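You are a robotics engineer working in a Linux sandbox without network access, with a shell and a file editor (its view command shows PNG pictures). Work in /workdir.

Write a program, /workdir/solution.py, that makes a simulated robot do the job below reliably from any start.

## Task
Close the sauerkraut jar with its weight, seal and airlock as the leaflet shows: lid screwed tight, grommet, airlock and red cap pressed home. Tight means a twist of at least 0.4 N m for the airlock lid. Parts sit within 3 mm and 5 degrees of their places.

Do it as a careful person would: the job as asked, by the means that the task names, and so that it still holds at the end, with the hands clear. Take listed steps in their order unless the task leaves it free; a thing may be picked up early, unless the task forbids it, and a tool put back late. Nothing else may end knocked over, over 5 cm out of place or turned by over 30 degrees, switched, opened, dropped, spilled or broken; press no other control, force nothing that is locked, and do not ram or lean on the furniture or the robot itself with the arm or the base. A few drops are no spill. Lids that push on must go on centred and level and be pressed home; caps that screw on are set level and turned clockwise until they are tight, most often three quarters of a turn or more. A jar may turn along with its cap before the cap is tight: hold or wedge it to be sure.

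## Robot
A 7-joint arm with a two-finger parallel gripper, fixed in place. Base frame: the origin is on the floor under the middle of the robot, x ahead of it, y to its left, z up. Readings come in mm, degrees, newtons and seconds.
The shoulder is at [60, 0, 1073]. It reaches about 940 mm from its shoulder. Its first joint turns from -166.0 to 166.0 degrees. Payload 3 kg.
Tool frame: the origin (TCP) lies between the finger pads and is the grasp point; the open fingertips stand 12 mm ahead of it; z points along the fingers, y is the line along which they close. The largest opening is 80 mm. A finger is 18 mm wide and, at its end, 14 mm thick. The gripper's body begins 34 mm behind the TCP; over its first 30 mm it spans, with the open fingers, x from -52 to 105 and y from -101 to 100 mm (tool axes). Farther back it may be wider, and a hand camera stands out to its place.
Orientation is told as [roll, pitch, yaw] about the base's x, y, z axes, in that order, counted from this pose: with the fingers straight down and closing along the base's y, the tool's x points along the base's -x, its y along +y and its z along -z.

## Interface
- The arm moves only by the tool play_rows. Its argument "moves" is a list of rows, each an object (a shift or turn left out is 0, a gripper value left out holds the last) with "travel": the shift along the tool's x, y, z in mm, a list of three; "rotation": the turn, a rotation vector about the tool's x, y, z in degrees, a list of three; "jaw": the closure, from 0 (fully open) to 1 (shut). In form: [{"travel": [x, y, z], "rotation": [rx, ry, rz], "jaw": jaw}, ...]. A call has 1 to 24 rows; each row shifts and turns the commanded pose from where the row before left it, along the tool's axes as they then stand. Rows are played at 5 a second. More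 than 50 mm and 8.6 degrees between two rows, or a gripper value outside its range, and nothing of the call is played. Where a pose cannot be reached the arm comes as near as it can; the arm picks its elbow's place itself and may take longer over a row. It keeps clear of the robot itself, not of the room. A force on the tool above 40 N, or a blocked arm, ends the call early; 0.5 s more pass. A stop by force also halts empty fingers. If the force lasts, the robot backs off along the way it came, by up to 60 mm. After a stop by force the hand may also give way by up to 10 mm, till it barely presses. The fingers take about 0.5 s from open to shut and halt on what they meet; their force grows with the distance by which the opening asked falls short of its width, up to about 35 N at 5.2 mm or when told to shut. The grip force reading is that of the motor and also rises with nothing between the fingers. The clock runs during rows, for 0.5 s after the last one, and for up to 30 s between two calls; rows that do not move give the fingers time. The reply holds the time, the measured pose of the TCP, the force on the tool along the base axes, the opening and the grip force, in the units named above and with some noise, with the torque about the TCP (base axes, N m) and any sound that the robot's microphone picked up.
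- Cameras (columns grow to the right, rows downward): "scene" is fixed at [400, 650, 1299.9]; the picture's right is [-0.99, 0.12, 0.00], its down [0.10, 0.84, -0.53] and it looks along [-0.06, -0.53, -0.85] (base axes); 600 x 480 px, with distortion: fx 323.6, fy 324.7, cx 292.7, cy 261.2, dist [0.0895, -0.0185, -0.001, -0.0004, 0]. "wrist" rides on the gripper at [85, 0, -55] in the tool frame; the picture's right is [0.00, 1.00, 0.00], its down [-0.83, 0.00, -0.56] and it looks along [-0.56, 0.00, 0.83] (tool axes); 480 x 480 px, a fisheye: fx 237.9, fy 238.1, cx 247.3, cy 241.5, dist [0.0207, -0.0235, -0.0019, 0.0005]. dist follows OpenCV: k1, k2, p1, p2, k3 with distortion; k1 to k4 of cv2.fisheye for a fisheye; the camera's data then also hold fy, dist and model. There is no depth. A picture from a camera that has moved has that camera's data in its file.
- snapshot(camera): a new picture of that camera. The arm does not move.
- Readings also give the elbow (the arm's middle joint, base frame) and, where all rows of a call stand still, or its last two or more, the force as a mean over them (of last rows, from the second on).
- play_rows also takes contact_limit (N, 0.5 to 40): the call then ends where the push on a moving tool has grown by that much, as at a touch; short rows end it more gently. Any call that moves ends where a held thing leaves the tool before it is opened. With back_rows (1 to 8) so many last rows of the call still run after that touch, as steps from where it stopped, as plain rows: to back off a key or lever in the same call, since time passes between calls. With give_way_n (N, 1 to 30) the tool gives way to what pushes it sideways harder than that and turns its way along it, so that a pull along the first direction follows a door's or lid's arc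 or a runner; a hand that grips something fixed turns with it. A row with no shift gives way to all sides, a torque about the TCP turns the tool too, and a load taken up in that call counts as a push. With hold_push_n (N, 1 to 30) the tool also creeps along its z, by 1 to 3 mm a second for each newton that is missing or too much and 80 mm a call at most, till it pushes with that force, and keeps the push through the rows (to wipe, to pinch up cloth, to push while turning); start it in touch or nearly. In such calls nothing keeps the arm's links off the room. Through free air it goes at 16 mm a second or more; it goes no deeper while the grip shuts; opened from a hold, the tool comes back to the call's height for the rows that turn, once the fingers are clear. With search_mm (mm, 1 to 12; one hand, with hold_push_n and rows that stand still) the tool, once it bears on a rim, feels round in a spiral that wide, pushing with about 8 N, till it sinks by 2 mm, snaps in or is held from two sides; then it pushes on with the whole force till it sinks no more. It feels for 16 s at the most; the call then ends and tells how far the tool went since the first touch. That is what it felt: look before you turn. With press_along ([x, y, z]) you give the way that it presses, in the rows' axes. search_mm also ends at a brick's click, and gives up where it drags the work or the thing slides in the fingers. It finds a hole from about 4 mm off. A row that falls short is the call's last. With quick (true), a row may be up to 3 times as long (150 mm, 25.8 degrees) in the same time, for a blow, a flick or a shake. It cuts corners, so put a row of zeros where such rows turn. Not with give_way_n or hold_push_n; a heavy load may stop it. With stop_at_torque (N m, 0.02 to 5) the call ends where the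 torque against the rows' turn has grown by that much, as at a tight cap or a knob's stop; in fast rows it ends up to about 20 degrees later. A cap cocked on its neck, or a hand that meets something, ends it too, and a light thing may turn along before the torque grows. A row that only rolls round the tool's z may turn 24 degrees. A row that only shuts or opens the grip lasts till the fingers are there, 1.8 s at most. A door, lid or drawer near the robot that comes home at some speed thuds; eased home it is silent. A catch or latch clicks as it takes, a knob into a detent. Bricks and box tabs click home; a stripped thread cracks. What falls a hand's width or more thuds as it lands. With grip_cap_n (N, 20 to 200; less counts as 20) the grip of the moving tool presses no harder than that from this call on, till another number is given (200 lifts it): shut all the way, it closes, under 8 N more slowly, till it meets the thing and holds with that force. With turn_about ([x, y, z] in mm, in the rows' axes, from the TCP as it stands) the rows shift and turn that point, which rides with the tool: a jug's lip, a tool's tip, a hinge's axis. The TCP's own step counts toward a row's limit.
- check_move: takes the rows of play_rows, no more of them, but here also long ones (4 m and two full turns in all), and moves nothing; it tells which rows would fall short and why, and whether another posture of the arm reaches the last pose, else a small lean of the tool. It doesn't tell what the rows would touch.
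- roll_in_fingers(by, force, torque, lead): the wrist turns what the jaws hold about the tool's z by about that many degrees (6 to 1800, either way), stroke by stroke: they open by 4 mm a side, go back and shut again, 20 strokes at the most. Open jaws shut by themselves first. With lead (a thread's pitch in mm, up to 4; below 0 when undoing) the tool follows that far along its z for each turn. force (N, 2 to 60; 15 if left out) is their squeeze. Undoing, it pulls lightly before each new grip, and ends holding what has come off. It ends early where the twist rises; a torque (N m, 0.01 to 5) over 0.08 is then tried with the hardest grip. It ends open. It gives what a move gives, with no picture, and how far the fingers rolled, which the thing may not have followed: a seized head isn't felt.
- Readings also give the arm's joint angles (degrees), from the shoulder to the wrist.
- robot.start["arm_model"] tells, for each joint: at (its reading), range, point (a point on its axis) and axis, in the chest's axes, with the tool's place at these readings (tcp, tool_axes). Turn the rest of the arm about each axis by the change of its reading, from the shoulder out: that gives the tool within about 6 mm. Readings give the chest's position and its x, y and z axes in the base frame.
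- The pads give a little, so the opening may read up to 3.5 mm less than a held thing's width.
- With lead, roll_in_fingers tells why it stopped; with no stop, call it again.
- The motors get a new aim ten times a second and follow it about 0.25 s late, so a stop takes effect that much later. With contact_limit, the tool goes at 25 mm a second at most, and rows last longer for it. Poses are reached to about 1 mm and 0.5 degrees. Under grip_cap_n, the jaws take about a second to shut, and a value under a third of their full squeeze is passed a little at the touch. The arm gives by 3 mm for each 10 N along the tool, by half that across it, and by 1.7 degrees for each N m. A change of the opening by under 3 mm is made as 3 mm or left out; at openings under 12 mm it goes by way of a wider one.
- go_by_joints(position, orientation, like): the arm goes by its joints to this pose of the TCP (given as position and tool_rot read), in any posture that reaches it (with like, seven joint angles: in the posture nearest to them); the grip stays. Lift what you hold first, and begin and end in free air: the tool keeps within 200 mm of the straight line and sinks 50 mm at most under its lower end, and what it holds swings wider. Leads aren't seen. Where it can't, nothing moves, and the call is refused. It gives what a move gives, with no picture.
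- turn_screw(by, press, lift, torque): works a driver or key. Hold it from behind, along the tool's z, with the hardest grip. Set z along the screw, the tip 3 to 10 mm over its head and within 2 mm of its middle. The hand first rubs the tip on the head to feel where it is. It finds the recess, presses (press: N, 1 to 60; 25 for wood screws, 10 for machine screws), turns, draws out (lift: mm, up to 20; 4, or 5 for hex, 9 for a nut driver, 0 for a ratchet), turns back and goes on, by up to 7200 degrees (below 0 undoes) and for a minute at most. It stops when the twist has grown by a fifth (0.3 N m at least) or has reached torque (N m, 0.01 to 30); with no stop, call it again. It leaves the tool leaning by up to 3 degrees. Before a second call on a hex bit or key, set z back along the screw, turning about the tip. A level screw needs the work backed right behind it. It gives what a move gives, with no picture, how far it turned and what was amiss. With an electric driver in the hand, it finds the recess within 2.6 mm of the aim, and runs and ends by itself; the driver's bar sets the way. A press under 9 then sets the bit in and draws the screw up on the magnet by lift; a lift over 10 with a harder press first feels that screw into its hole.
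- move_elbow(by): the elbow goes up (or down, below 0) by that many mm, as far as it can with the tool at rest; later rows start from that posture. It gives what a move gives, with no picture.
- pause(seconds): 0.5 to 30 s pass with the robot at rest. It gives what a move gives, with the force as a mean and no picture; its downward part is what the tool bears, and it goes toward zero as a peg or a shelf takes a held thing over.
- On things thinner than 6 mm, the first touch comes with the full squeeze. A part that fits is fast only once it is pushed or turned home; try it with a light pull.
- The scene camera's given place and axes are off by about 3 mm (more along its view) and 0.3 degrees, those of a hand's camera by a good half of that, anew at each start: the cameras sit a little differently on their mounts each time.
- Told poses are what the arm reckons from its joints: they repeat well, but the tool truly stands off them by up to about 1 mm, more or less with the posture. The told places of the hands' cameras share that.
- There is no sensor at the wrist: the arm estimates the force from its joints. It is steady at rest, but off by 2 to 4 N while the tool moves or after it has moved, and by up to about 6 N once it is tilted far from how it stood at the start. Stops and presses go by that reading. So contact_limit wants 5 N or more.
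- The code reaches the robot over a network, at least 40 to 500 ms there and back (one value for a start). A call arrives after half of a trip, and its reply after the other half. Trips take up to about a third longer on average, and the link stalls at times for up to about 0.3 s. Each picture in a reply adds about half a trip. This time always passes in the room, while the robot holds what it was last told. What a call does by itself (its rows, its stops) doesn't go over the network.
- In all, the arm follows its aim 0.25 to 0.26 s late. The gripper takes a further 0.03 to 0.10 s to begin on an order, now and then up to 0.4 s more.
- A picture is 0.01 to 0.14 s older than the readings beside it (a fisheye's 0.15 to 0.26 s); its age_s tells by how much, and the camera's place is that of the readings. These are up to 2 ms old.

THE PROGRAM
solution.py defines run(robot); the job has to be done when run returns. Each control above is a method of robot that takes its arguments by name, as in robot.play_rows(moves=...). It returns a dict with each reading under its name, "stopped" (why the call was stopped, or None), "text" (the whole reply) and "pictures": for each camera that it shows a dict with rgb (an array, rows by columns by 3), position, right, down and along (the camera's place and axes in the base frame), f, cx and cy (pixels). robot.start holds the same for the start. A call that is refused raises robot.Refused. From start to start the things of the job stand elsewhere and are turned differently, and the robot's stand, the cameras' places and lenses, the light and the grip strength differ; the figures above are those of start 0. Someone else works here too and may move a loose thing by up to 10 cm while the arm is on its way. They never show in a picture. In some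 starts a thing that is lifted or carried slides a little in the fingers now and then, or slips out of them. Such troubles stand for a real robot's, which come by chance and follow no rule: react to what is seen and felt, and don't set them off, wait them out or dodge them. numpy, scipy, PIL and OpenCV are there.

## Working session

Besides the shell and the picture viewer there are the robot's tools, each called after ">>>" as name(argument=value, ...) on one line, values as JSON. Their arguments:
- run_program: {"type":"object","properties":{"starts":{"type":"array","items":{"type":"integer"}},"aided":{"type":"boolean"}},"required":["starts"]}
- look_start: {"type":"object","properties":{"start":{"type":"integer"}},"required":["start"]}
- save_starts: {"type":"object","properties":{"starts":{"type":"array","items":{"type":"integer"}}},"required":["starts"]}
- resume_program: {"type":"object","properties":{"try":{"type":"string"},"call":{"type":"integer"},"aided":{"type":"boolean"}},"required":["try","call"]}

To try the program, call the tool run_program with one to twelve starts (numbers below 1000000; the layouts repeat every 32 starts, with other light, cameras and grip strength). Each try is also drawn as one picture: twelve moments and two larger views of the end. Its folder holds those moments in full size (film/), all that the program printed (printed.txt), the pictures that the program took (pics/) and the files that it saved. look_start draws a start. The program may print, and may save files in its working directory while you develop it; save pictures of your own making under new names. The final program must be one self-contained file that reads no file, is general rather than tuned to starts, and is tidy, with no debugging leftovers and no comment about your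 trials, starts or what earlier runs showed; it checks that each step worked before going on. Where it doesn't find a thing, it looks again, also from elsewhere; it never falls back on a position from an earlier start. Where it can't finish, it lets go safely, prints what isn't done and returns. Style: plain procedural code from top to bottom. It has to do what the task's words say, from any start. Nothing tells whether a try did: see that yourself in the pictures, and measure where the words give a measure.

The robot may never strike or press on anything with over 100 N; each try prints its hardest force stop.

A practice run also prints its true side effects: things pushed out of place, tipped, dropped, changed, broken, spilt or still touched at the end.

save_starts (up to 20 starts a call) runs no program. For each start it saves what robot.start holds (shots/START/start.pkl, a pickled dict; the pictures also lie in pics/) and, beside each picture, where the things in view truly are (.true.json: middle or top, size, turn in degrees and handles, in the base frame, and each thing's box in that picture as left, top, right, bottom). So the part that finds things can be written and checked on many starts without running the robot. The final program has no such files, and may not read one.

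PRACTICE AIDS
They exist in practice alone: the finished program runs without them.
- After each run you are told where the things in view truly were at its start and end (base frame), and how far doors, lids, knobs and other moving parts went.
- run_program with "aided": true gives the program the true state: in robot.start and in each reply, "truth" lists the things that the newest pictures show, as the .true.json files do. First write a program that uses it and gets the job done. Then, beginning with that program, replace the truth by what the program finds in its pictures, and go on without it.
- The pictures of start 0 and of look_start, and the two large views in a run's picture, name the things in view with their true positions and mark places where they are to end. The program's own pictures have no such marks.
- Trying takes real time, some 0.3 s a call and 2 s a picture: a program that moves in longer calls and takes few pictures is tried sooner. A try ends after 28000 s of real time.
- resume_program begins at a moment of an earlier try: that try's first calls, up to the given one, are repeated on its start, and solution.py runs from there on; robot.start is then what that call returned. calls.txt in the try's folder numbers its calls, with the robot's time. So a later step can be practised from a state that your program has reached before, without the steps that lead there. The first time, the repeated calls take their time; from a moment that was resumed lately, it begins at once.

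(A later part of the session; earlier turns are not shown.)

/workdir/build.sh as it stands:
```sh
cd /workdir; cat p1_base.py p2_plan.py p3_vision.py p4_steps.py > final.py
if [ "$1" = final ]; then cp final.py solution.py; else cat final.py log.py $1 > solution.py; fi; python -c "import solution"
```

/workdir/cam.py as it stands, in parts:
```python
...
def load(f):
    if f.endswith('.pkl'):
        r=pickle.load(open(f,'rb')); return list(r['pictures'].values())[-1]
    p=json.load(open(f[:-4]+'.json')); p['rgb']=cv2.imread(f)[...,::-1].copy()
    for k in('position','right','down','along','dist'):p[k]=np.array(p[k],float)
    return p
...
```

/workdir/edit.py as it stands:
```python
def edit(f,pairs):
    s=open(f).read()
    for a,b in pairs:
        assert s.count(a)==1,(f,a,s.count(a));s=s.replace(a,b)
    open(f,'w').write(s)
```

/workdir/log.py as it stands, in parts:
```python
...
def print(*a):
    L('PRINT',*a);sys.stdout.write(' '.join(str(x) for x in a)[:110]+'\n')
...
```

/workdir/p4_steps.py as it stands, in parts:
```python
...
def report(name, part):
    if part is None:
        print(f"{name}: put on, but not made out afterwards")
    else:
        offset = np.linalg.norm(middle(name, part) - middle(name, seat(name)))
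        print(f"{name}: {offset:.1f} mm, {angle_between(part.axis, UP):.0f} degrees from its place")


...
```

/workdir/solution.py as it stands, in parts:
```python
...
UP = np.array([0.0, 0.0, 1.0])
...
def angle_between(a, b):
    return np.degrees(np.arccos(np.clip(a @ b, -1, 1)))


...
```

```bash
cd /workdir && cat p1_base.py p2_plan.py
```

```text
"""Close the sauerkraut jar: weight, seal, lid, grommet, airlock body, float, cap.

Lengths are in mm, angles in degrees, forces in N; positions are in the base frame.
"""
from itertools import product
from types import SimpleNamespace

import cv2
import numpy as np
from scipy.spatial.transform import Rotation

TABLE = 740.0
TRAVEL = 1100.0
UP = np.array([0.0, 0.0, 1.0])
TOOL_DOWN = np.diag([-1.0, 1.0, -1.0])
MAP_CORNER, MAP_CELL, MAP_SIZE = np.array([-500.0, -700.0]), 4.0, 475
RIM = 176.0

# Each part as coaxial tubes: outer radius, bottom, top, inner radius.
SHAPES = {
    "weight": [(35, 0, 12, 0), (10.5, 12, 36, 0)],
    "seal": [(36, 0, 10, 33), (41.5, 10, 13, 33)],
    "lid": [(46.5, 0, 20, 0), (25, 20, 37, 0)],
    "grommet": [(7, 0, 9, 0), (12, 9, 19, 0)],
    "body": [(4, 0, 20, 0), (11, 20, 23, 0), (17, 23, 84, 0)],
    "float": [(11, 0, 50, 0)],
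    "cap": [(20, 0, 13, 0)],
}
# Where the fingertips go, measured from the part's foot, and the opening at which they hold it.
GRIPS = {"weight": (24, 21.5), "seal": (3, 7.5), "lid": (22.5, 49), "grommet": (10.5, 22.5),
         "body": (44, 33), "float": (38.5, 21), "cap": (1.5, 38.5)}
# The height above the table at which each part's foot belongs.
SEATS = {"weight": 126.0, "seal": 166.0, "lid": 162.5, "grommet": 191.5, "body": 192.0, "float": 218.0, "cap": 266.5}
# The height of the foot when the part is let go, how far off that may be, and the height of its opening's rim.
RESTS = {"weight": (126, 25, 176), "seal": (172, 8, 176), "lid": (171.5, 4, 180), "grommet": (191.5, 4, 199.5),
         "body": (193.7, 3.7, 210.5), "float": (237.5, 15, 276), "cap": (267, 4.5, 276)}
# When a part counts as put on: the least score, and how far aside, how high and how tilted it may be.
LEEWAY = {"weight": (0.35, 3, 8, 8), "seal": (0.45, 3, 4, 5), "lid": (0.45, 4, 14, 7), "grommet": (0.4, 3, 9, 12),
          "body": (0.3, 5, 8, 10), "float": (0.4, 5, 8, 10), "cap": (0.4, 4, 9, 15)}
# The tilts at which a part can rest. Cups show the same outline either way up.
TILTS = {"weight": [0, 90, 140, 180], "seal": [0, 95, 180], "lid": [0], "grommet": [0, 58, 90, 180],
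         "body": [90, 180], "float": [0, 90], "cap": [0, 90]}
CUPS = ["float", "cap"]
PUSH_FITS = ["grommet", "body", "cap"]

now = SimpleNamespace(robot=None, reply=None, held=None, gripped=None, snaps=0)
arm = SimpleNamespace()
dice = np.random.default_rng(0)
camera = SimpleNamespace(mount=None, cream=None, error=np.zeros(6))
room = SimpleNamespace(parts={}, jar=None, jar_yaw=0.0, fitted=[], maps=[], cloth=None)


class Trouble(Exception):
    """A step went wrong in a way that another attempt may put right."""


# ---------------------------------------------------------------- geometry

def unit(v):
    return v / np.linalg.norm(v, axis=-1, keepdims=True)


def turn(axis, degrees):
    return Rotation.from_rotvec(np.radians(degrees) * np.asarray(axis, float)).as_matrix()


def heading(degrees):
    return turn(UP, degrees)[..., 0]


def azimuth(v):
    return np.degrees(np.arctan2(v[1], v[0]))


def angle_between(a, b):
    return np.degrees(np.arccos(np.clip(a @ b, -1, 1)))


def least_turn(a, b):
    """The smallest rotation that takes direction a to direction b."""
    return Rotation.align_vectors([b], [a])[0].as_matrix()


def pose(foot, axis=UP):
    return SimpleNamespace(foot=np.array(foot, float), axis=np.array(axis, float))


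def columns(rows):
    return [np.array(column) for column in zip(*rows)]


def length(name):
    return SHAPES[name][-1][2]


def middle(name, part):
    return part.foot + length(name) / 2 * part.axis


def seat(name):
    return pose(room.jar + SEATS[name] * UP)


def tool_axes(yaw, lean=0.0):
    """Fingers down, camera looking toward yaw; a positive lean points the fingers that way too."""
    return turn(UP, yaw) @ turn([0, 1, 0], -lean) @ TOOL_DOWN


# ---------------------------------------------------------------- moving

def act(call, **arguments):
    """Call the robot. A push fit snaps as it takes and pops as it lets go, so the sounds tell how many hold."""
    now.reply = getattr(now.robot, call)(**arguments)
    heard = now.reply.get("heard") or ""
    now.snaps += heard.count("snap") - heard.count("pop")
    return now.reply


def tool_pose():
    told = Rotation.from_euler("xyz", now.reply["tool_rot"], degrees=True).as_matrix()
    return np.array(now.reply["position"], float), told @ TOOL_DOWN


def move(goal, axes=None, step=40.0, **limits):
    """Go straight to a pose. Returns why the arm stopped early, or None."""
    place, old = tool_pose()
    spin = Rotation.from_matrix(old.T @ (old if axes is None else axes)).as_rotvec(degrees=True)
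    count = int(np.ceil(max(1, np.linalg.norm(goal - place) / step, np.linalg.norm(spin) / 8)))
    rows = []
    for k in range(count):
        row_axes = old @ Rotation.from_rotvec(spin * k / count, degrees=True).as_matrix()
        rows.append({"travel": (row_axes.T @ (goal - place) / count).tolist(),
                     "rotation": (spin / count).tolist()})
    for k in range(0, count, 24):
        if act("play_rows", moves=rows[k:k + 24], **limits)["stopped"]:
            return now.reply["stopped"]
    return None


def rise(height, **limits):
    return move(tool_pose()[0] + height * UP, **limits)


def set_jaws(opening, **limits):
    act("play_rows", moves=[{"jaw": float(np.clip(1 - opening / 80, 0, 1))}], **limits)
    return now.reply["opening"]


# ---------------------------------------------------------------- the arm's model

def learn_arm(start):
    """Keep the joint axes, and cover the arm's links with balls that include a safety margin."""
    model, chest = start["arm_model"], np.array(start["chest position"])
    arm.at = np.array(model["at"])
    arm.low, arm.high = np.array(model["range"]).T
    arm.points, arm.axes = np.array(model["point"]) + chest, unit(np.array(model["axis"]))
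    arm.tcp, arm.tool = np.array(model["tcp"]) + chest, np.array(model["tool_axes"]).T
    elbow, wrist, flange = arm.points[[3, 4, 6]]
    forearm, hinge, spindle = arm.axes[4:]
    out = unit(np.cross(spindle, np.cross(flange - wrist, spindle)))
    balls = [(3, elbow + 50 * side * arm.axes[3], 60) for side in (-1, 1)]
    balls += [(4, wrist - back * forearm + side * hinge, radius) for back, side, radius in (
        (310, 0, 60), (250, 0, 58), (200, 20, 54), (160, 55, 42), (115, 80, 36), (60, 85, 42),
        (0, 80, 52), (0, 40, 52))]
    balls += [(5, wrist + far * out + down * spindle, 49) for far, down in (
        (0, 0), (45, 0), (88, -30), (88, 15), (88, 55))]
    arm.balls = [(link, centre, radius + 10) for link, centre, radius in balls]


def hand_balls(opening):
    """Rows of x, y, z, radius in the tool frame, margins included; the fingers come first."""
    balls = [(x, side * (opening / 2 + out), z, radius) for side in (-1, 1) for x, out, z, radius in (
        (-6, 3.5, 9, 3.5), (6, 3.5, 9, 3.5), (-6, 10.5, 9, 3.5), (6, 10.5, 9, 3.5),
        (-3, 7, 1, 7.5), (3, 7, 1, 7.5), (0, 8, -10, 10.5), (0, 14, -24, 14))]
    balls += [(0, y, -54, 25) for y in range(-81, 82, 27)]
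    balls += [(0, y, -76, 36) for y in range(-70, 71, 35)]
    balls += [(-40, y, z, 17) for y in (-14, 14) for z in (-54, -80)]
    balls += [(93, 0, -65, 29), (55, 0, -88, 17), (0, 0, -120, 52), (0, -62, -122, 36), (0, 70, -112, 30)]
    return np.array(balls, float)


def forward(joints):
    """Tool poses, and each link's motion since the start, for rows of joint angles."""
    axes, shift, links = np.tile(np.eye(3), (len(joints), 1, 1)), np.zeros((len(joints), 3)), []
    for j in range(7):
        step = turn(arm.axes[j], joints[:, j, None] - arm.at[j])
        shift = shift + np.einsum("nij,nj->ni", axes, arm.points[j] - step @ arm.points[j])
        axes = axes @ step
        links.append((axes, shift))
    return axes @ arm.tcp + shift, axes @ arm.tool, links


def inverse(places, axes, joints, rounds):
    """The nearest joint angles that give these poses, and the errors that remain."""
    for _ in range(rounds):
        at, facing, links = forward(joints)
        error = np.hstack([places - at, 200 * Rotation.from_matrix(axes @ facing.swapaxes(1, 2)).as_rotvec()])
        jacobian = np.zeros((len(joints), 6, 7))
        for j, (link_axes, shift) in enumerate(links):
            line = link_axes @ arm.axes[j]
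            jacobian[:, :3, j] = np.cross(line, at - link_axes @ arm.points[j] - shift)
            jacobian[:, 3:, j] = 200 * line
        pull = np.linalg.solve(jacobian @ jacobian.swapaxes(1, 2) + 100 * np.eye(6), error[..., None])
        change = np.degrees(jacobian.swapaxes(1, 2) @ pull)[..., 0]
        change /= np.maximum(1, abs(change).max(axis=1, keepdims=True) / 25)
        joints = np.clip(joints + change, arm.low + 3, arm.high - 3)
    return joints, np.linalg.norm(error, axis=1)


# ---------------------------------------------------------------- keeping clear

def solid(foot, axes, outer, low, high, inner=0, half=(0, 0)):
    """A tube, or with half sizes a box with round corners, along the third of its axes."""
    return foot, axes, outer, low, high, inner, np.array(half)


def solids_of(name, part):
    return [solid(part.foot, least_turn(UP, part.axis), *tube) for tube in SHAPES[name]]


def stack_top():
    return max([RIM] + [SEATS[name] + length(name) for name in room.fitted])


def obstacles(without=None, loose=True):
    """The parts, the jar and its holder."""
    parts = {**(room.parts if loose else {}), **{name: seat(name) for name in room.fitted}}
    solids = [piece for name, part in parts.items() if name != without for piece in solids_of(name, part)]
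    if room.jar is not None:
        axes = turn(UP, room.jar_yaw)
        solids += [solid(room.jar, axes, 0, 0, 8, half=(71, 84)), solid(room.jar, axes, 0, 0, 41, half=(62, 62)),
                   solid(room.jar, axes, 26, 0, 135, half=(19, 19)), solid(room.jar, axes, 54, 135, 150, 38),
                   solid(room.jar, axes, 43, 150, RIM, 38)]
    return solids


def gaps(points, solids, floor=TABLE):
    """Distances from points to the table, to these solids and to all that is on the map."""
    gap = points[..., 2] - floor
    for foot, axes, outer, low, high, inner, half in solids:
        local = (points - foot) @ axes
        radius = np.hypot(*np.moveaxis(np.maximum(abs(local[..., :2]) - half, 0), -1, 0))
        aside = np.maximum(radius - outer, inner - radius)
        beyond = np.maximum(low - local[..., 2], local[..., 2] - high)
        gap = np.minimum(gap, np.hypot(np.maximum(aside, 0), np.maximum(beyond, 0)))
    for distances, height, lean in room.maps:
        level = np.minimum(points[..., 2:] - TABLE, height)
        aside = distances[cell_of(points - level * lean)] / np.sqrt(1 + lean @ lean)
        gap = np.minimum(gap, np.hypot(aside, points[..., 2] - TABLE - level[..., 0]))
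    return gap


def hand_gap(places, axes, balls, solids):
    """The least room that the hand has at each pose. The fingers need less of it than the rest."""
    points = places[:, None] + balls[:, :3] @ axes.swapaxes(1, 2)
    points[:, :16] += UP
    gap = gaps(points, solids) - balls[:, 3]
    gap[:, :16] *= np.where(gap[:, :16] > 0, 6, 1)
    return gap.min(axis=1)


def descents(places, axes, balls, solids, hover, ways):
    """For each pose, where to hover before it, and the least room that the hand has on its way down."""
    rises, rooms = [hover * (0 * places + UP if way == "plumb" else -axes[:, :, 2]) for way in ways], []
    for rise in rises:
        path = [share * rise for share in np.linspace(0, 1, 10)] + [rise + up * UP for up in range(8, 240, 8)]
        rooms.append(np.min([hand_gap(places + shift, axes, balls, solids) for shift in path], axis=0))
    slanted = rooms[-1] > rooms[0] + 2
    return places + np.where(slanted[:, None], rises[-1], rises[0]), np.where(slanted, rooms[-1], rooms[0])


def wrist_gap(places, axes, solids):
    """A quick estimate of the room, or else the reach, that the wrist has to spare at each pose."""
    along, flange = axes[:, :, 2], places - 207 * axes[:, :, 2]
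    wrist = flange + 88 * unit(np.cross(along, np.cross(arm.points[0] - flange, along)))
    return np.minimum(gaps(wrist, solids) - 59, 717 - np.linalg.norm(wrist - arm.points[0], axis=1))


def arm_gap(joints, balls, solids):
    places, axes, links = forward(joints)
    points = np.stack([links[link][0] @ centre + links[link][1] for link, centre, _ in arm.balls], axis=1)
    gap = gaps(points, solids) - [radius for _, _, radius in arm.balls]
    return np.minimum(gap.min(axis=1), hand_gap(places, axes, balls, solids))


def follow(joints, places, axes, balls, solids, steps):
    """Try straight moves on the model: the joints at their ends, and the least room on the way."""
    first, facing, _ = forward(joints)
    spin = Rotation.from_matrix(axes @ facing.swapaxes(1, 2)).as_rotvec()
    least = np.where(np.linalg.norm(spin, axis=1) > np.radians(165), -100, np.inf)
    for share in np.arange(1, steps + 1) / steps:
        before = joints
        joints, error = inverse(first + share * (places - first),
                                Rotation.from_rotvec(share * spin).as_matrix() @ facing, joints, 4)
        failed = (error > 2) | (abs(joints - before).max(axis=1) > 35) | (joints[:, 3] < 28)
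        least = np.minimum(least, np.where(failed, -100, arm_gap(joints, balls, solids)))
    return joints, least


def overhead(places, axes):
    """Places at travelling height over these, drawn in toward the shoulder as far as the reach needs."""
    high = np.column_stack([places[:, :2], np.maximum(places[:, 2], TRAVEL)])
    wrist = high - 207 * axes[:, :, 2] - arm.points[0]
    flat = np.linalg.norm(wrist[:, :2], axis=1)
    most = np.sqrt(np.maximum(765 ** 2 - wrist[:, 2] ** 2, 1))
    high[:, :2] -= unit(wrist[:, :2]) * np.maximum(flat - most, 0)[:, None]
    return high


def tightness(gap):
    return 40 * np.exp(-np.maximum(gap, 0) / 8)


def best_few(costs, gap, count):
    order = np.argsort(costs + tightness(gap))
    return order[gap[order] > 0][:count]


def plan(poses, balls, solids, hover, ways=("plumb", "slanted"), most=70):
    """Routes from overhead down to poses given as (place, axes, cost), the best route first.

    Each pose is tried from the present posture, and from postures with the elbow swung aside.
    """
    if not poses:
        return []
    places, axes, costs = columns(poses)
    rough = costs + 3 * np.maximum(15 - wrist_gap(places, axes, solids), 0)
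    hovers, room_left = places.copy(), hand_gap(places, axes, balls, solids)
    order = best_few(rough, room_left, 4 * most)
    if len(order):
        hovers[order], room_left[order] = descents(places[order], axes[order], balls, solids, hover, ways)
        order = order[best_few(rough[order], room_left[order], most)]
    if not len(order):
        return []
    present = np.array(now.reply["joint angles"])
    high = overhead(hovers[order], axes[order])
    direct, direct_gap = follow(np.tile(present, (len(order), 1)), high, axes[order], balls, solids, 14)
    swings = np.repeat([0, -35, 35, -70, 70], len(order))
    index = np.tile(order, 5)
    bearing = azimuth((places[index] - arm.points[0]).T)
    roll = (bearing - azimuth(axes[index, :, 1].T) + 90 + 225) % 360 - 225
    seeds = np.column_stack([bearing - 0.6 * swings, 0 * swings + 35, swings, 0 * swings + 90,
                             -0.6 * swings, 0 * swings + 55, roll])
    swung, error = inverse(np.tile(high, (5, 1)), axes[index], seeds, 25)
    swung_gap = np.where(error < 2, np.inf, -100)
    for share in np.linspace(0.1, 1, 8):
        between = present + share * (swung - present)
        sagging = forward(between)[0][:, 2] < min(TRAVEL, tool_pose()[0][2]) - 15
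        swung_gap = np.minimum(swung_gap, np.where(sagging, -100, arm_gap(between, balls, solids)))
    index = np.concatenate([order, index])
    top, least = np.vstack([direct, swung]), np.concatenate([direct_gap, swung_gap])
    by_joints = np.arange(len(top)) >= len(order)
    joints, gap = follow(top, hovers[index], axes[index], balls, solids, 10)
    joints, last_gap = follow(joints, places[index], axes[index], balls, solids, 3)
    least = np.min([least, gap, last_gap, room_left[index]], axis=0)
    slack = np.minimum(joints - arm.low, arm.high - joints).min(axis=1)
    total = (costs[index] + tightness(least) + 20 * np.exp(-slack / 10) + 4 * by_joints
             + 15 * np.exp(-(joints[:, 3] - 28) / 12) + 0.01 * abs(top - present).sum(axis=1)
             + 0.2 * np.maximum(abs(top[:, 2]) - 30, 0))
    return [SimpleNamespace(choice=index[k], place=places[index[k]], axes=axes[index[k]], hover=hovers[index[k]],
                            posture=top[k] if by_joints[k] else None, joints=joints[k], gap=least[k], cost=total[k])
            for k in np.argsort(total) if least[k] > 0]


def travel(goal, axes=None, **options):
    """Move through what should be free air. Returns whether the arm got there."""
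    stopped = move(goal, axes, **options)
    if stopped:
        raise Trouble(stopped)
    return np.linalg.norm(tool_pose()[0] - goal) < 5


def go_overhead():
    place, axes = tool_pose()
    if place[2] < TABLE + stack_top() + 40:
        travel(place + 40 * UP, step=15)
    if place[2] < TRAVEL - 5:
        travel(overhead(tool_pose()[0][None], axes[None])[0])


def swing_to(place, axes, posture):
    angles = Rotation.from_matrix(axes @ TOOL_DOWN).as_euler("xyz", degrees=True)
    try:
        act("go_by_joints", position=place.tolist(), orientation=angles.tolist(), like=posture.tolist())
    except now.robot.Refused:
        return False
    if now.reply["stopped"]:
        raise Trouble(now.reply["stopped"])
    return True


def take_route(routes):
    """Travel to the hovering place of the first of these routes that the arm manages."""
    for route in routes[:1] + [route for route in routes[1:] if route.posture is not None][:8]:
        high = overhead(route.hover[None], route.axes[None])[0]
        arrived = travel(high, route.axes) if route.posture is None else swing_to(high, route.axes, route.posture)
        if arrived and travel(route.hover, route.axes, step=40 if route.gap > 12 else 12):
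            return route
        go_overhead()
    raise Trouble("there is no clear way")


def go_to(poses, opening, hover=1.0, without=None, way="plumb"):
    go_overhead()
    return take_route(plan(poses, hand_balls(opening), obstacles(without), hover, [way]))
```

```bash
cd /workdir && python - <<'E'
from PIL import Image
import glob
fs=sorted(glob.glob('runs/058_start7207/film/*.png'))
ims=[Image.open(f).convert('RGB') for f in fs]
print([i.size for i in ims])
E
head -5 runs/058_start7207/calls.txt; ls shots | head -50
```

```text
[(640, 400), (640, 400), (640, 400), (640, 400), (640, 400), (640, 400), (640, 400), (640, 400), (640, 400), (640, 400), (640, 400), (640, 400)]
1 0.8 s play_rows
2 3.9 s play_rows
3 4.9 s play_rows
4 6.0 s pause
5 6.1 s snapshot
0
1
10
11
12
13
14
15
16
17
18
19
2
20
21
22
23
24
25
26
27
28
29
3
30
31
32
33
34
35
36
37
38
39
4
5
6
7
8
9
```

```bash
cd /workdir && ls shots/7 shots/7/pics; python - <<'E'
import json,glob
for s in (7,39):
    for f in sorted(glob.glob(f'shots/{s}/pics/*scene*.true.json')):
        d=json.load(open(f))
        print(s,f)
        for t in (d if isinstance(d,list) else d.get('things',d)):
            print('  ',t)
E
python - <<'E'
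from PIL import Image
import glob
fs=sorted(glob.glob('/workdir/runs/058_start7207/film/*.png'))
ims=[Image.open(f).convert('RGB') for f in fs]
W=Image.new('RGB',(640*3,400*2))
for k,i in enumerate([0,3,7,8,9,11]):
    W.paste(ims[i],(640*(k%3),400*(k//3)))
W.save('/workdir/tmp/f7207.png')
E
```

```text
shots/7:
pics
start.pkl

shots/7/pics:
000_scene.json
000_scene.png
000_scene.true.json
000_wrist.json
000_wrist.png
000_wrist.true.json
7 shots/7/pics/000_scene.true.json
   {'name': 'glass pickling weight', 'centre': [488.0, 362.0, 758.0], 'size': [70.0, 70.0, 36.0], 'yaw': -52.0, 'tilt': 0, 'foot_top_z': [740.0, 776.0], 'box': [266, 351, 301, 387]}
   {'name': 'jar seal', 'centre': [725.0, 331.0, 746.0], 'size': [83.0, 83.0, 13.0], 'yaw': -151.0, 'tilt': 0, 'foot_top_z': [740.0, 753.0], 'box': [164, 318, 204, 351]}
   {'name': 'airlock float', 'centre': [556.0, 469.0, 765.0], 'size': [22.0, 22.0, 50.0], 'yaw': 106.0, 'tilt': 0, 'foot_top_z': [740.0, 790.0], 'box': [222, 399, 239, 425]}
   {'name': 'airlock lid', 'centre': [602.0, -20.0, 758.0], 'size': [93.0, 93.0, 37.0], 'yaw': -36.0, 'tilt': 0, 'foot_top_z': [740.0, 777.0], 'box': [263, 236, 294, 259]}
   {'name': 'rubber grommet', 'centre': [840.0, 68.0, 749.0], 'size': [24.0, 23.0, 19.0], 'yaw': -86.0, 'tilt': 0, 'foot_top_z': [740.0, 759.0], 'box': [189, 249, 197, 256]}
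   {'name': 'airlock body', 'centre': [746.0, 223.0, 757.0], 'size': [34.0, 34.0, 84.0], 'yaw': -94.0, 'tilt': 90, 'foot_top_z': [740.0, 774.0], 'box': [182, 283, 208, 312]}
   {'name': 'airlock cap', 'centre': [617.0, 361.0, 746.0], 'size': [40.0, 40.0, 13.0], 'yaw': -1.0, 'tilt': 0, 'foot_top_z': [740.0, 753.0], 'box': [215, 345, 234, 366]}
   {'name': 'sauerkraut jar', 'centre': [595.0, 200.0, 832.0], 'size': [88.0, 88.0, 168.0], 'yaw': -90.0, 'tilt': 0, 'foot_top_z': [748.0, 916.0], 'box': [232, 237, 277, 309]}
39 shots/39/pics/000_scene.true.json
   {'name': 'glass pickling weight', 'centre': [488.0, 362.0, 758.0], 'size': [70.0, 70.0, 36.0], 'yaw': -52.0, 'tilt': 0, 'foot_top_z': [740.0, 776.0], 'box': [278, 351, 311, 386]}
   {'name': 'jar seal', 'centre': [725.0, 331.0, 746.0], 'size': [83.0, 83.0, 13.0], 'yaw': -151.0, 'tilt': 0, 'foot_top_z': [740.0, 753.0], 'box': [182, 312, 220, 344]}
   {'name': 'airlock float', 'centre': [556.0, 469.0, 765.0], 'size': [22.0, 22.0, 50.0], 'yaw': 106.0, 'tilt': 0, 'foot_top_z': [740.0, 790.0], 'box': [233, 394, 249, 420]}
   {'name': 'airlock lid', 'centre': [602.0, -20.0, 758.0], 'size': [93.0, 93.0, 37.0], 'yaw': -36.0, 'tilt': 0, 'foot_top_z': [740.0, 777.0], 'box': [281, 236, 311, 260]}
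   {'name': 'rubber grommet', 'centre': [840.0, 68.0, 749.0], 'size': [24.0, 23.0, 19.0], 'yaw': -86.0, 'tilt': 0, 'foot_top_z': [740.0, 759.0], 'box': [211, 245, 218, 253]}
   {'name': 'airlock body', 'centre': [746.0, 223.0, 757.0], 'size': [34.0, 34.0, 84.0], 'yaw': -94.0, 'tilt': 90, 'foot_top_z': [740.0, 774.0], 'box': [201, 279, 226, 307]}
   {'name': 'airlock cap', 'centre': [617.0, 361.0, 746.0], 'size': [40.0, 40.0, 13.0], 'yaw': -1.0, 'tilt': 0, 'foot_top_z': [740.0, 753.0], 'box': [228, 341, 248, 361]}
   {'name': 'sauerkraut jar', 'centre': [595.0, 200.0, 832.0], 'size': [88.0, 88.0, 168.0], 'yaw': -90.0, 'tilt': 0, 'foot_top_z': [748.0, 916.0], 'box': [250, 237, 293, 308]}
```

View /workdir/tmp/f7207.png

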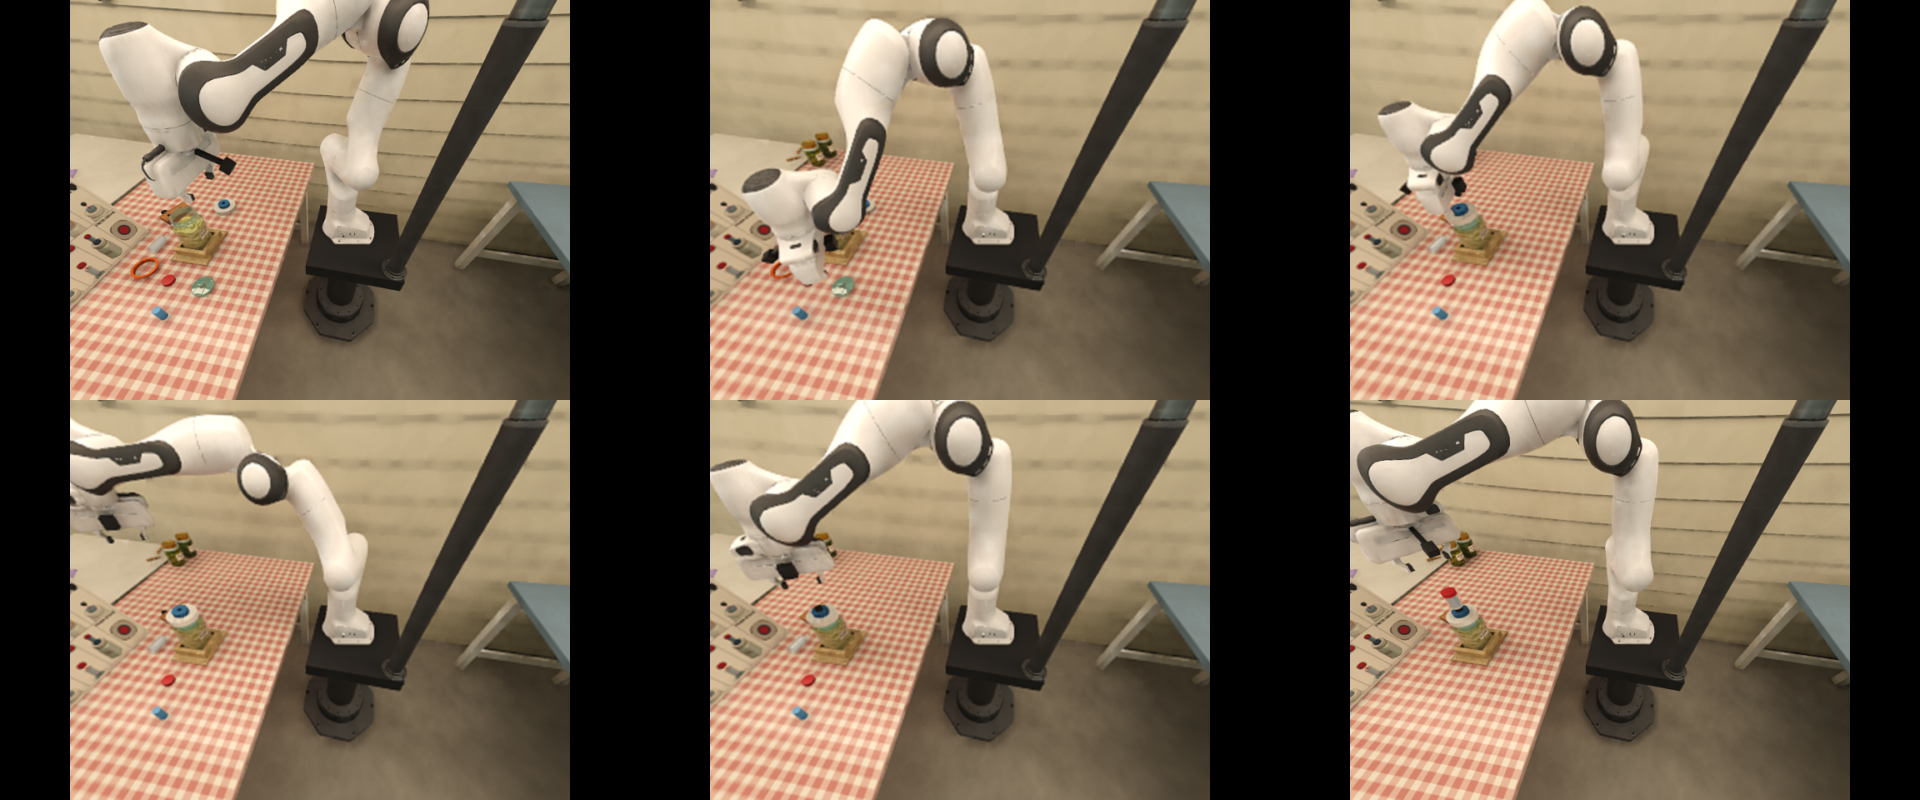

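```bash
cd /workdir && cat runs/058_start7207/pics/034_wrist.json; echo; sed -n 1,90p p3_vision.py
```

```text
{"position": [611.6, 113.9, 1031.8], "right": [-0.9378, -0.3471, 0.0051], "down": [-0.2836, 0.7746, 0.5653], "along": [-0.2001, 0.5287, -0.8249], "f": 237.9, "cx": 247.3, "cy": 241.5, "fy": 238.1, "dist": [0.0207, -0.0235, -0.0019, 0.0005], "model": "fisheye", "age_s": 0.197}


# ---------------------------------------------------------------- pictures

# How each thing looks, as (tone, value where the likeness is 0, value where it is 1).
BLUE = [("tint", 0.06, 0.22), ("red", 0.1, -0.2)]
COLOURS = {
    "cloth": [("red", 0.07, 0.11), ("red", 0.6, 0.5), ("tint", -0.08, -0.05), ("tint", 0.1, 0.07), ("shade", -1, -0.8)],
    "kraut": [("tint", -0.03, -0.12), ("red", 0.3, 0.2), ("red", -0.3, -0.2)],
    "wood": [("tint", -0.15, -0.25), ("red", 0.15, 0.25), ("red", 0.65, 0.55)],
    "jar": [("red", 0.3, -0.1)],
    "weight": [("red", -0.03, -0.18), ("tint", 0.06, 0.02), ("tint", -0.25, -0.15)],
    "seal": [("red", 0.35, 0.55), ("tint", -0.1, -0.35)],
    "lid": BLUE,
    "grommet": [("shade", -0.5, -1.3), ("red", -0.35, -0.2), ("red", 0.7, 0.5)],
    "body": [("tint", 0.01, 0.06), ("tint", 0.2, 0.14), ("red", 0.2, 0.05)],
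    "float": BLUE,
    "float's top": BLUE,
    "cap": [("red", 0.45, 0.85), ("tint", -0.2, 0)],
}
OUTLINES = {**SHAPES, "lid": SHAPES["lid"][1:], "float's top": [(11, 49, 50, 0)], "jar": [(41, RIM - 1, RIM, 0)]}


def blur(image, width):
    return cv2.GaussianBlur(image.astype(np.float32), (0, 0), width)


def snapshot():
    act("pause", seconds=0.5)
    picture = now.robot.snapshot(camera="wrist")["pictures"]["wrist"]
    red, green, blue = np.moveaxis(np.log(blur(picture["rgb"], 0.7) + 6), -1, 0)
    view = SimpleNamespace(picture=picture, tool=tool_pose(), opening=now.reply["opening"], stack_top=stack_top(),
                           red=red - green, blue=blue - green, light=red, likeness={})
    aim(view)
    return view


def aim(view):
    """Set a view's place and axes from the tool's pose and the camera's mount."""
    told = np.array([view.picture[key] for key in ("right", "down", "along")]).T
    view.eye = view.tool[0] + view.tool[1] @ camera.mount + told @ camera.error[:3]
    view.axes = told @ Rotation.from_rotvec(camera.error[3:], degrees=True).as_matrix()


def pixels(view, points):
    picture = view.picture
    x, y, z = np.moveaxis(((points - view.eye) @ view.axes).astype(np.float32), -1, 0)
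    aside = np.hypot(x, y) + 1e-6
    angle = np.minimum(np.arctan2(aside, z), 1.5)
    scale = angle * np.polyval([*picture["dist"][::-1], 1], angle ** 2) / aside
    return np.dstack([picture["cx"] + picture["f"] * scale * x, picture["cy"] + picture["fy"] * scale * y])


def sample(view, image, points):
    """An image's values where these rows of points show in the fisheye picture."""
    return cv2.remap(image, pixels(view, points).astype(np.float32), None, cv2.INTER_LINEAR)


def in_sight(view, points):
    """Whether points are in the picture and hidden neither by the hand nor by the jar."""
    place, axes = view.tool
    eye, ray = (view.eye - place) @ axes, unit(points - view.eye)
    right, down, along = np.moveaxis(ray @ view.axes, -1, 0)
    x, y, z = np.moveaxis(ray @ axes, -1, 0)
    seen = (along > 0.5) & (abs(right) < 0.82) & (abs(down) < 0.82) & (z > -0.41 * x)
    for face in (-10, 0, 10):
        far = (face - eye[0]) / np.minimum(x, -1e-3)
        ahead, out = eye[2] + far * z, abs(eye[1] + far * y) - view.opening / 2
        seen &= (ahead > 14) | (out < -2) | (out > 25 - 0.55 * ahead)
    if room.jar is not None:
        seen &= (points[..., 2] > TABLE + 100) | ~behind_jar(view.eye, points, view.stack_top)
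    return seen


def behind_jar(eye, points, top):
    return hits(eye - room.jar, points - room.jar, [(54, 45, 150, 0), (48, 150, RIM + 8, 0), (26, RIM, top + 3, 0)])


def balance(views):
    """Find the colour of the cloth's cream squares, against which all tones are measured."""
    window, samples = np.ones((21, 21), np.uint8), []
    for view in views:
        low, high = cv2.erode(view.red, window), cv2.dilate(view.red, window)
        chequered = cv2.erode(np.uint8((high - low > 0.2) & (high - low < 0.65) & (view.light > 4)), window)
        cream = (chequered > 0) & (view.red < low + 0.2 * (high - low))
        samples.append(np.column_stack([view.red[cream], view.blue[cream], view.light[cream]]))
    camera.cream = np.median(np.vstack(samples), axis=0)


def likeness(view, name):
```

```bash
cd /workdir && cat > t64.py <<'E'
import json,glob,sys,numpy as np,cv2
from PIL import Image
run=sys.argv[1]; c=np.array([float(sys.argv[2]),float(sys.argv[3]),float(sys.argv[4])])
times={}
for l in open(f'{run}/calls.txt'):
    p=l.split(); times[int(p[0])]=p[1]
g=np.arange(-100,100,1.0)
X,Y=np.meshgrid(c[0]+g,c[1]-g)
P=np.dstack([X,Y,0*X+c[2]])
tiles=[]
for f in sorted(glob.glob(f'{run}/pics/*_wrist.json')):
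    d=json.load(open(f)); A=np.array([d['right'],d['down'],d['along']]).T
    x,y,z=np.moveaxis((P-d['position'])@A,-1,0)
    a=np.hypot(x,y)+1e-6; ang=np.arctan2(a,z)
    if ang[100,100]>0.85: continue
    s=ang*np.polyval([*d['dist'][::-1],1],ang**2)/a
    m=np.dstack([d['cx']+d['f']*s*x,d['cy']+d['fy']*s*y]).astype(np.float32)
    im=np.array(Image.open(f.replace('.json','.png')).convert('RGB'))
    t=cv2.remap(im,m,None,cv2.INTER_LINEAR)
    n=int(f.split('/')[-1][:3])
    cv2.putText(t,f"{n} {times.get(n,'')}s",(2,14),0,0.5,(0,0,255),2)
    cv2.drawMarker(t,(100,100),(0,255,0),0,8)
    tiles.append(t)
while len(tiles)%8: tiles.append(0*tiles[0])
Image.fromarray(np.vstack([np.hstack(tiles[k:k+8]) for k in range(0,len(tiles),8)])).save('tmp/blk.png')
print(len(tiles))
E
python t64.py runs/058_start7207 795 40 750
```

```text
40
```

View /workdir/tmp/blk.png

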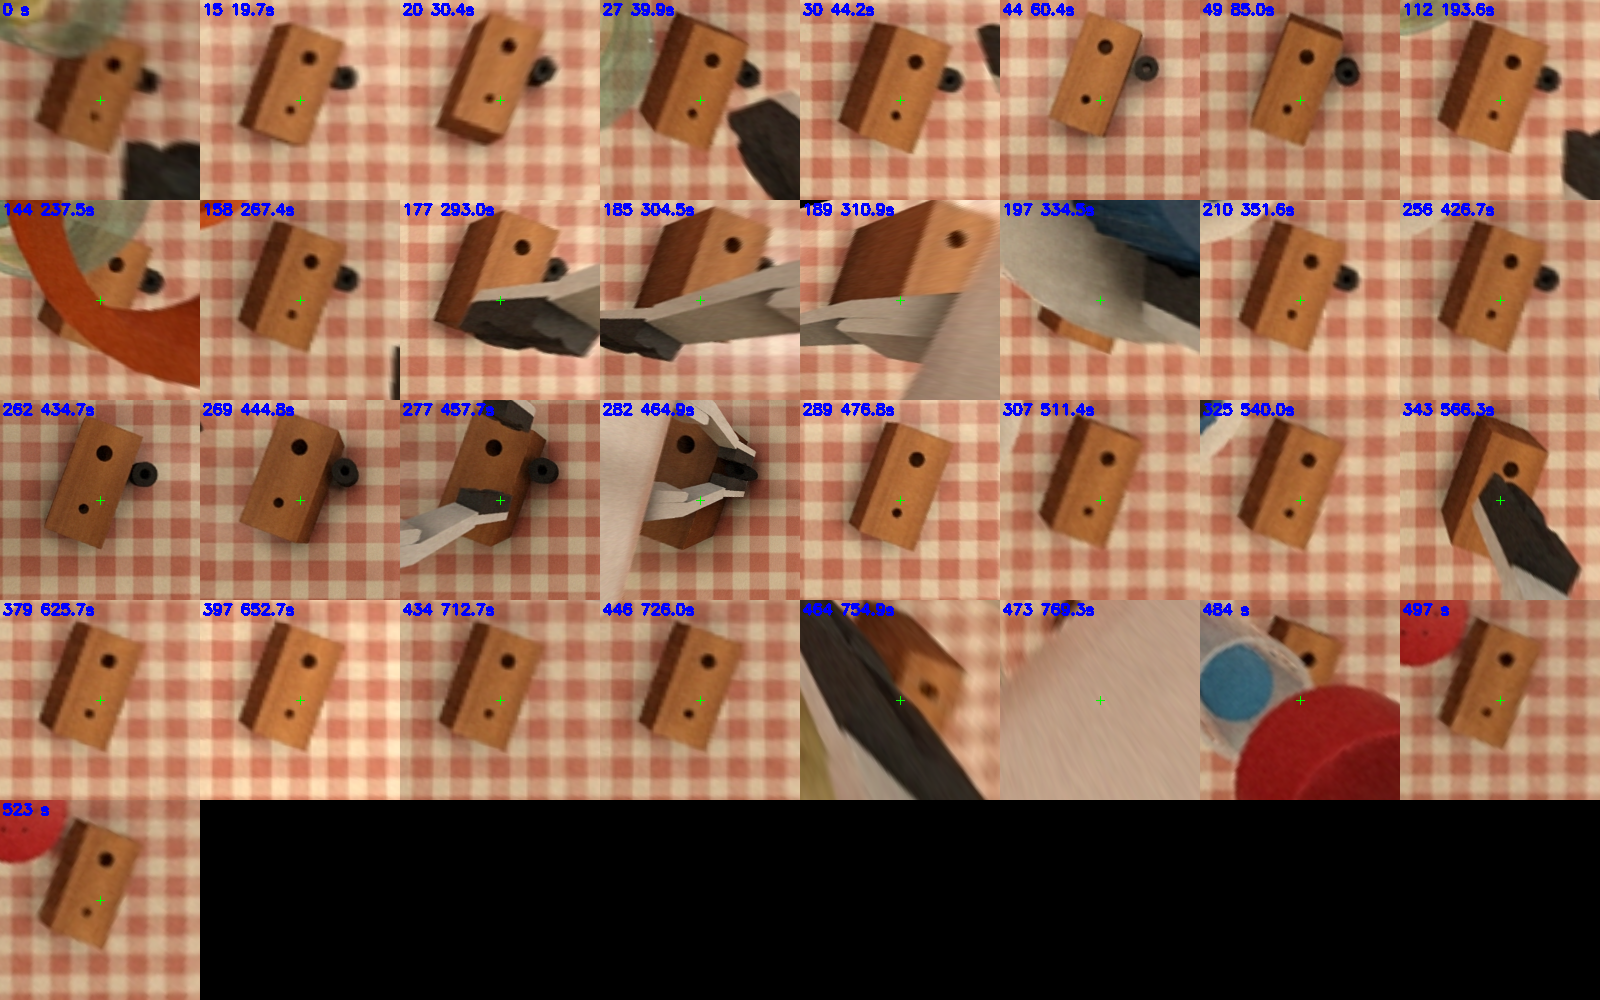

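```bash
cd /workdir && python - <<'E'
from edit import edit
edit('p4_steps.py',[('''        print(f"{name}: {offset:.1f} mm, {angle_between(part.axis, UP):.0f} degrees from its place")''','''        print(f"{name}: seen {offset:.1f} mm from its place")''')])
E
sh build.sh final && diff solution.py runs/058_start7207/solution.py; wc -l solution.py; python -c "
print([s%32 for s in (20000,21026,22019,23016,24009,25034,26027,27020,28013,29038,30031,31024)])"
```

```text
1342c1342
<         print(f"{name}: seen {offset:.1f} mm from its place")
---
>         print(f"{name}: {offset:.1f} mm, {angle_between(part.axis, UP):.0f} degrees from its place")
1407 solution.py
[0, 2, 3, 8, 9, 10, 11, 12, 13, 14, 15, 16]
```

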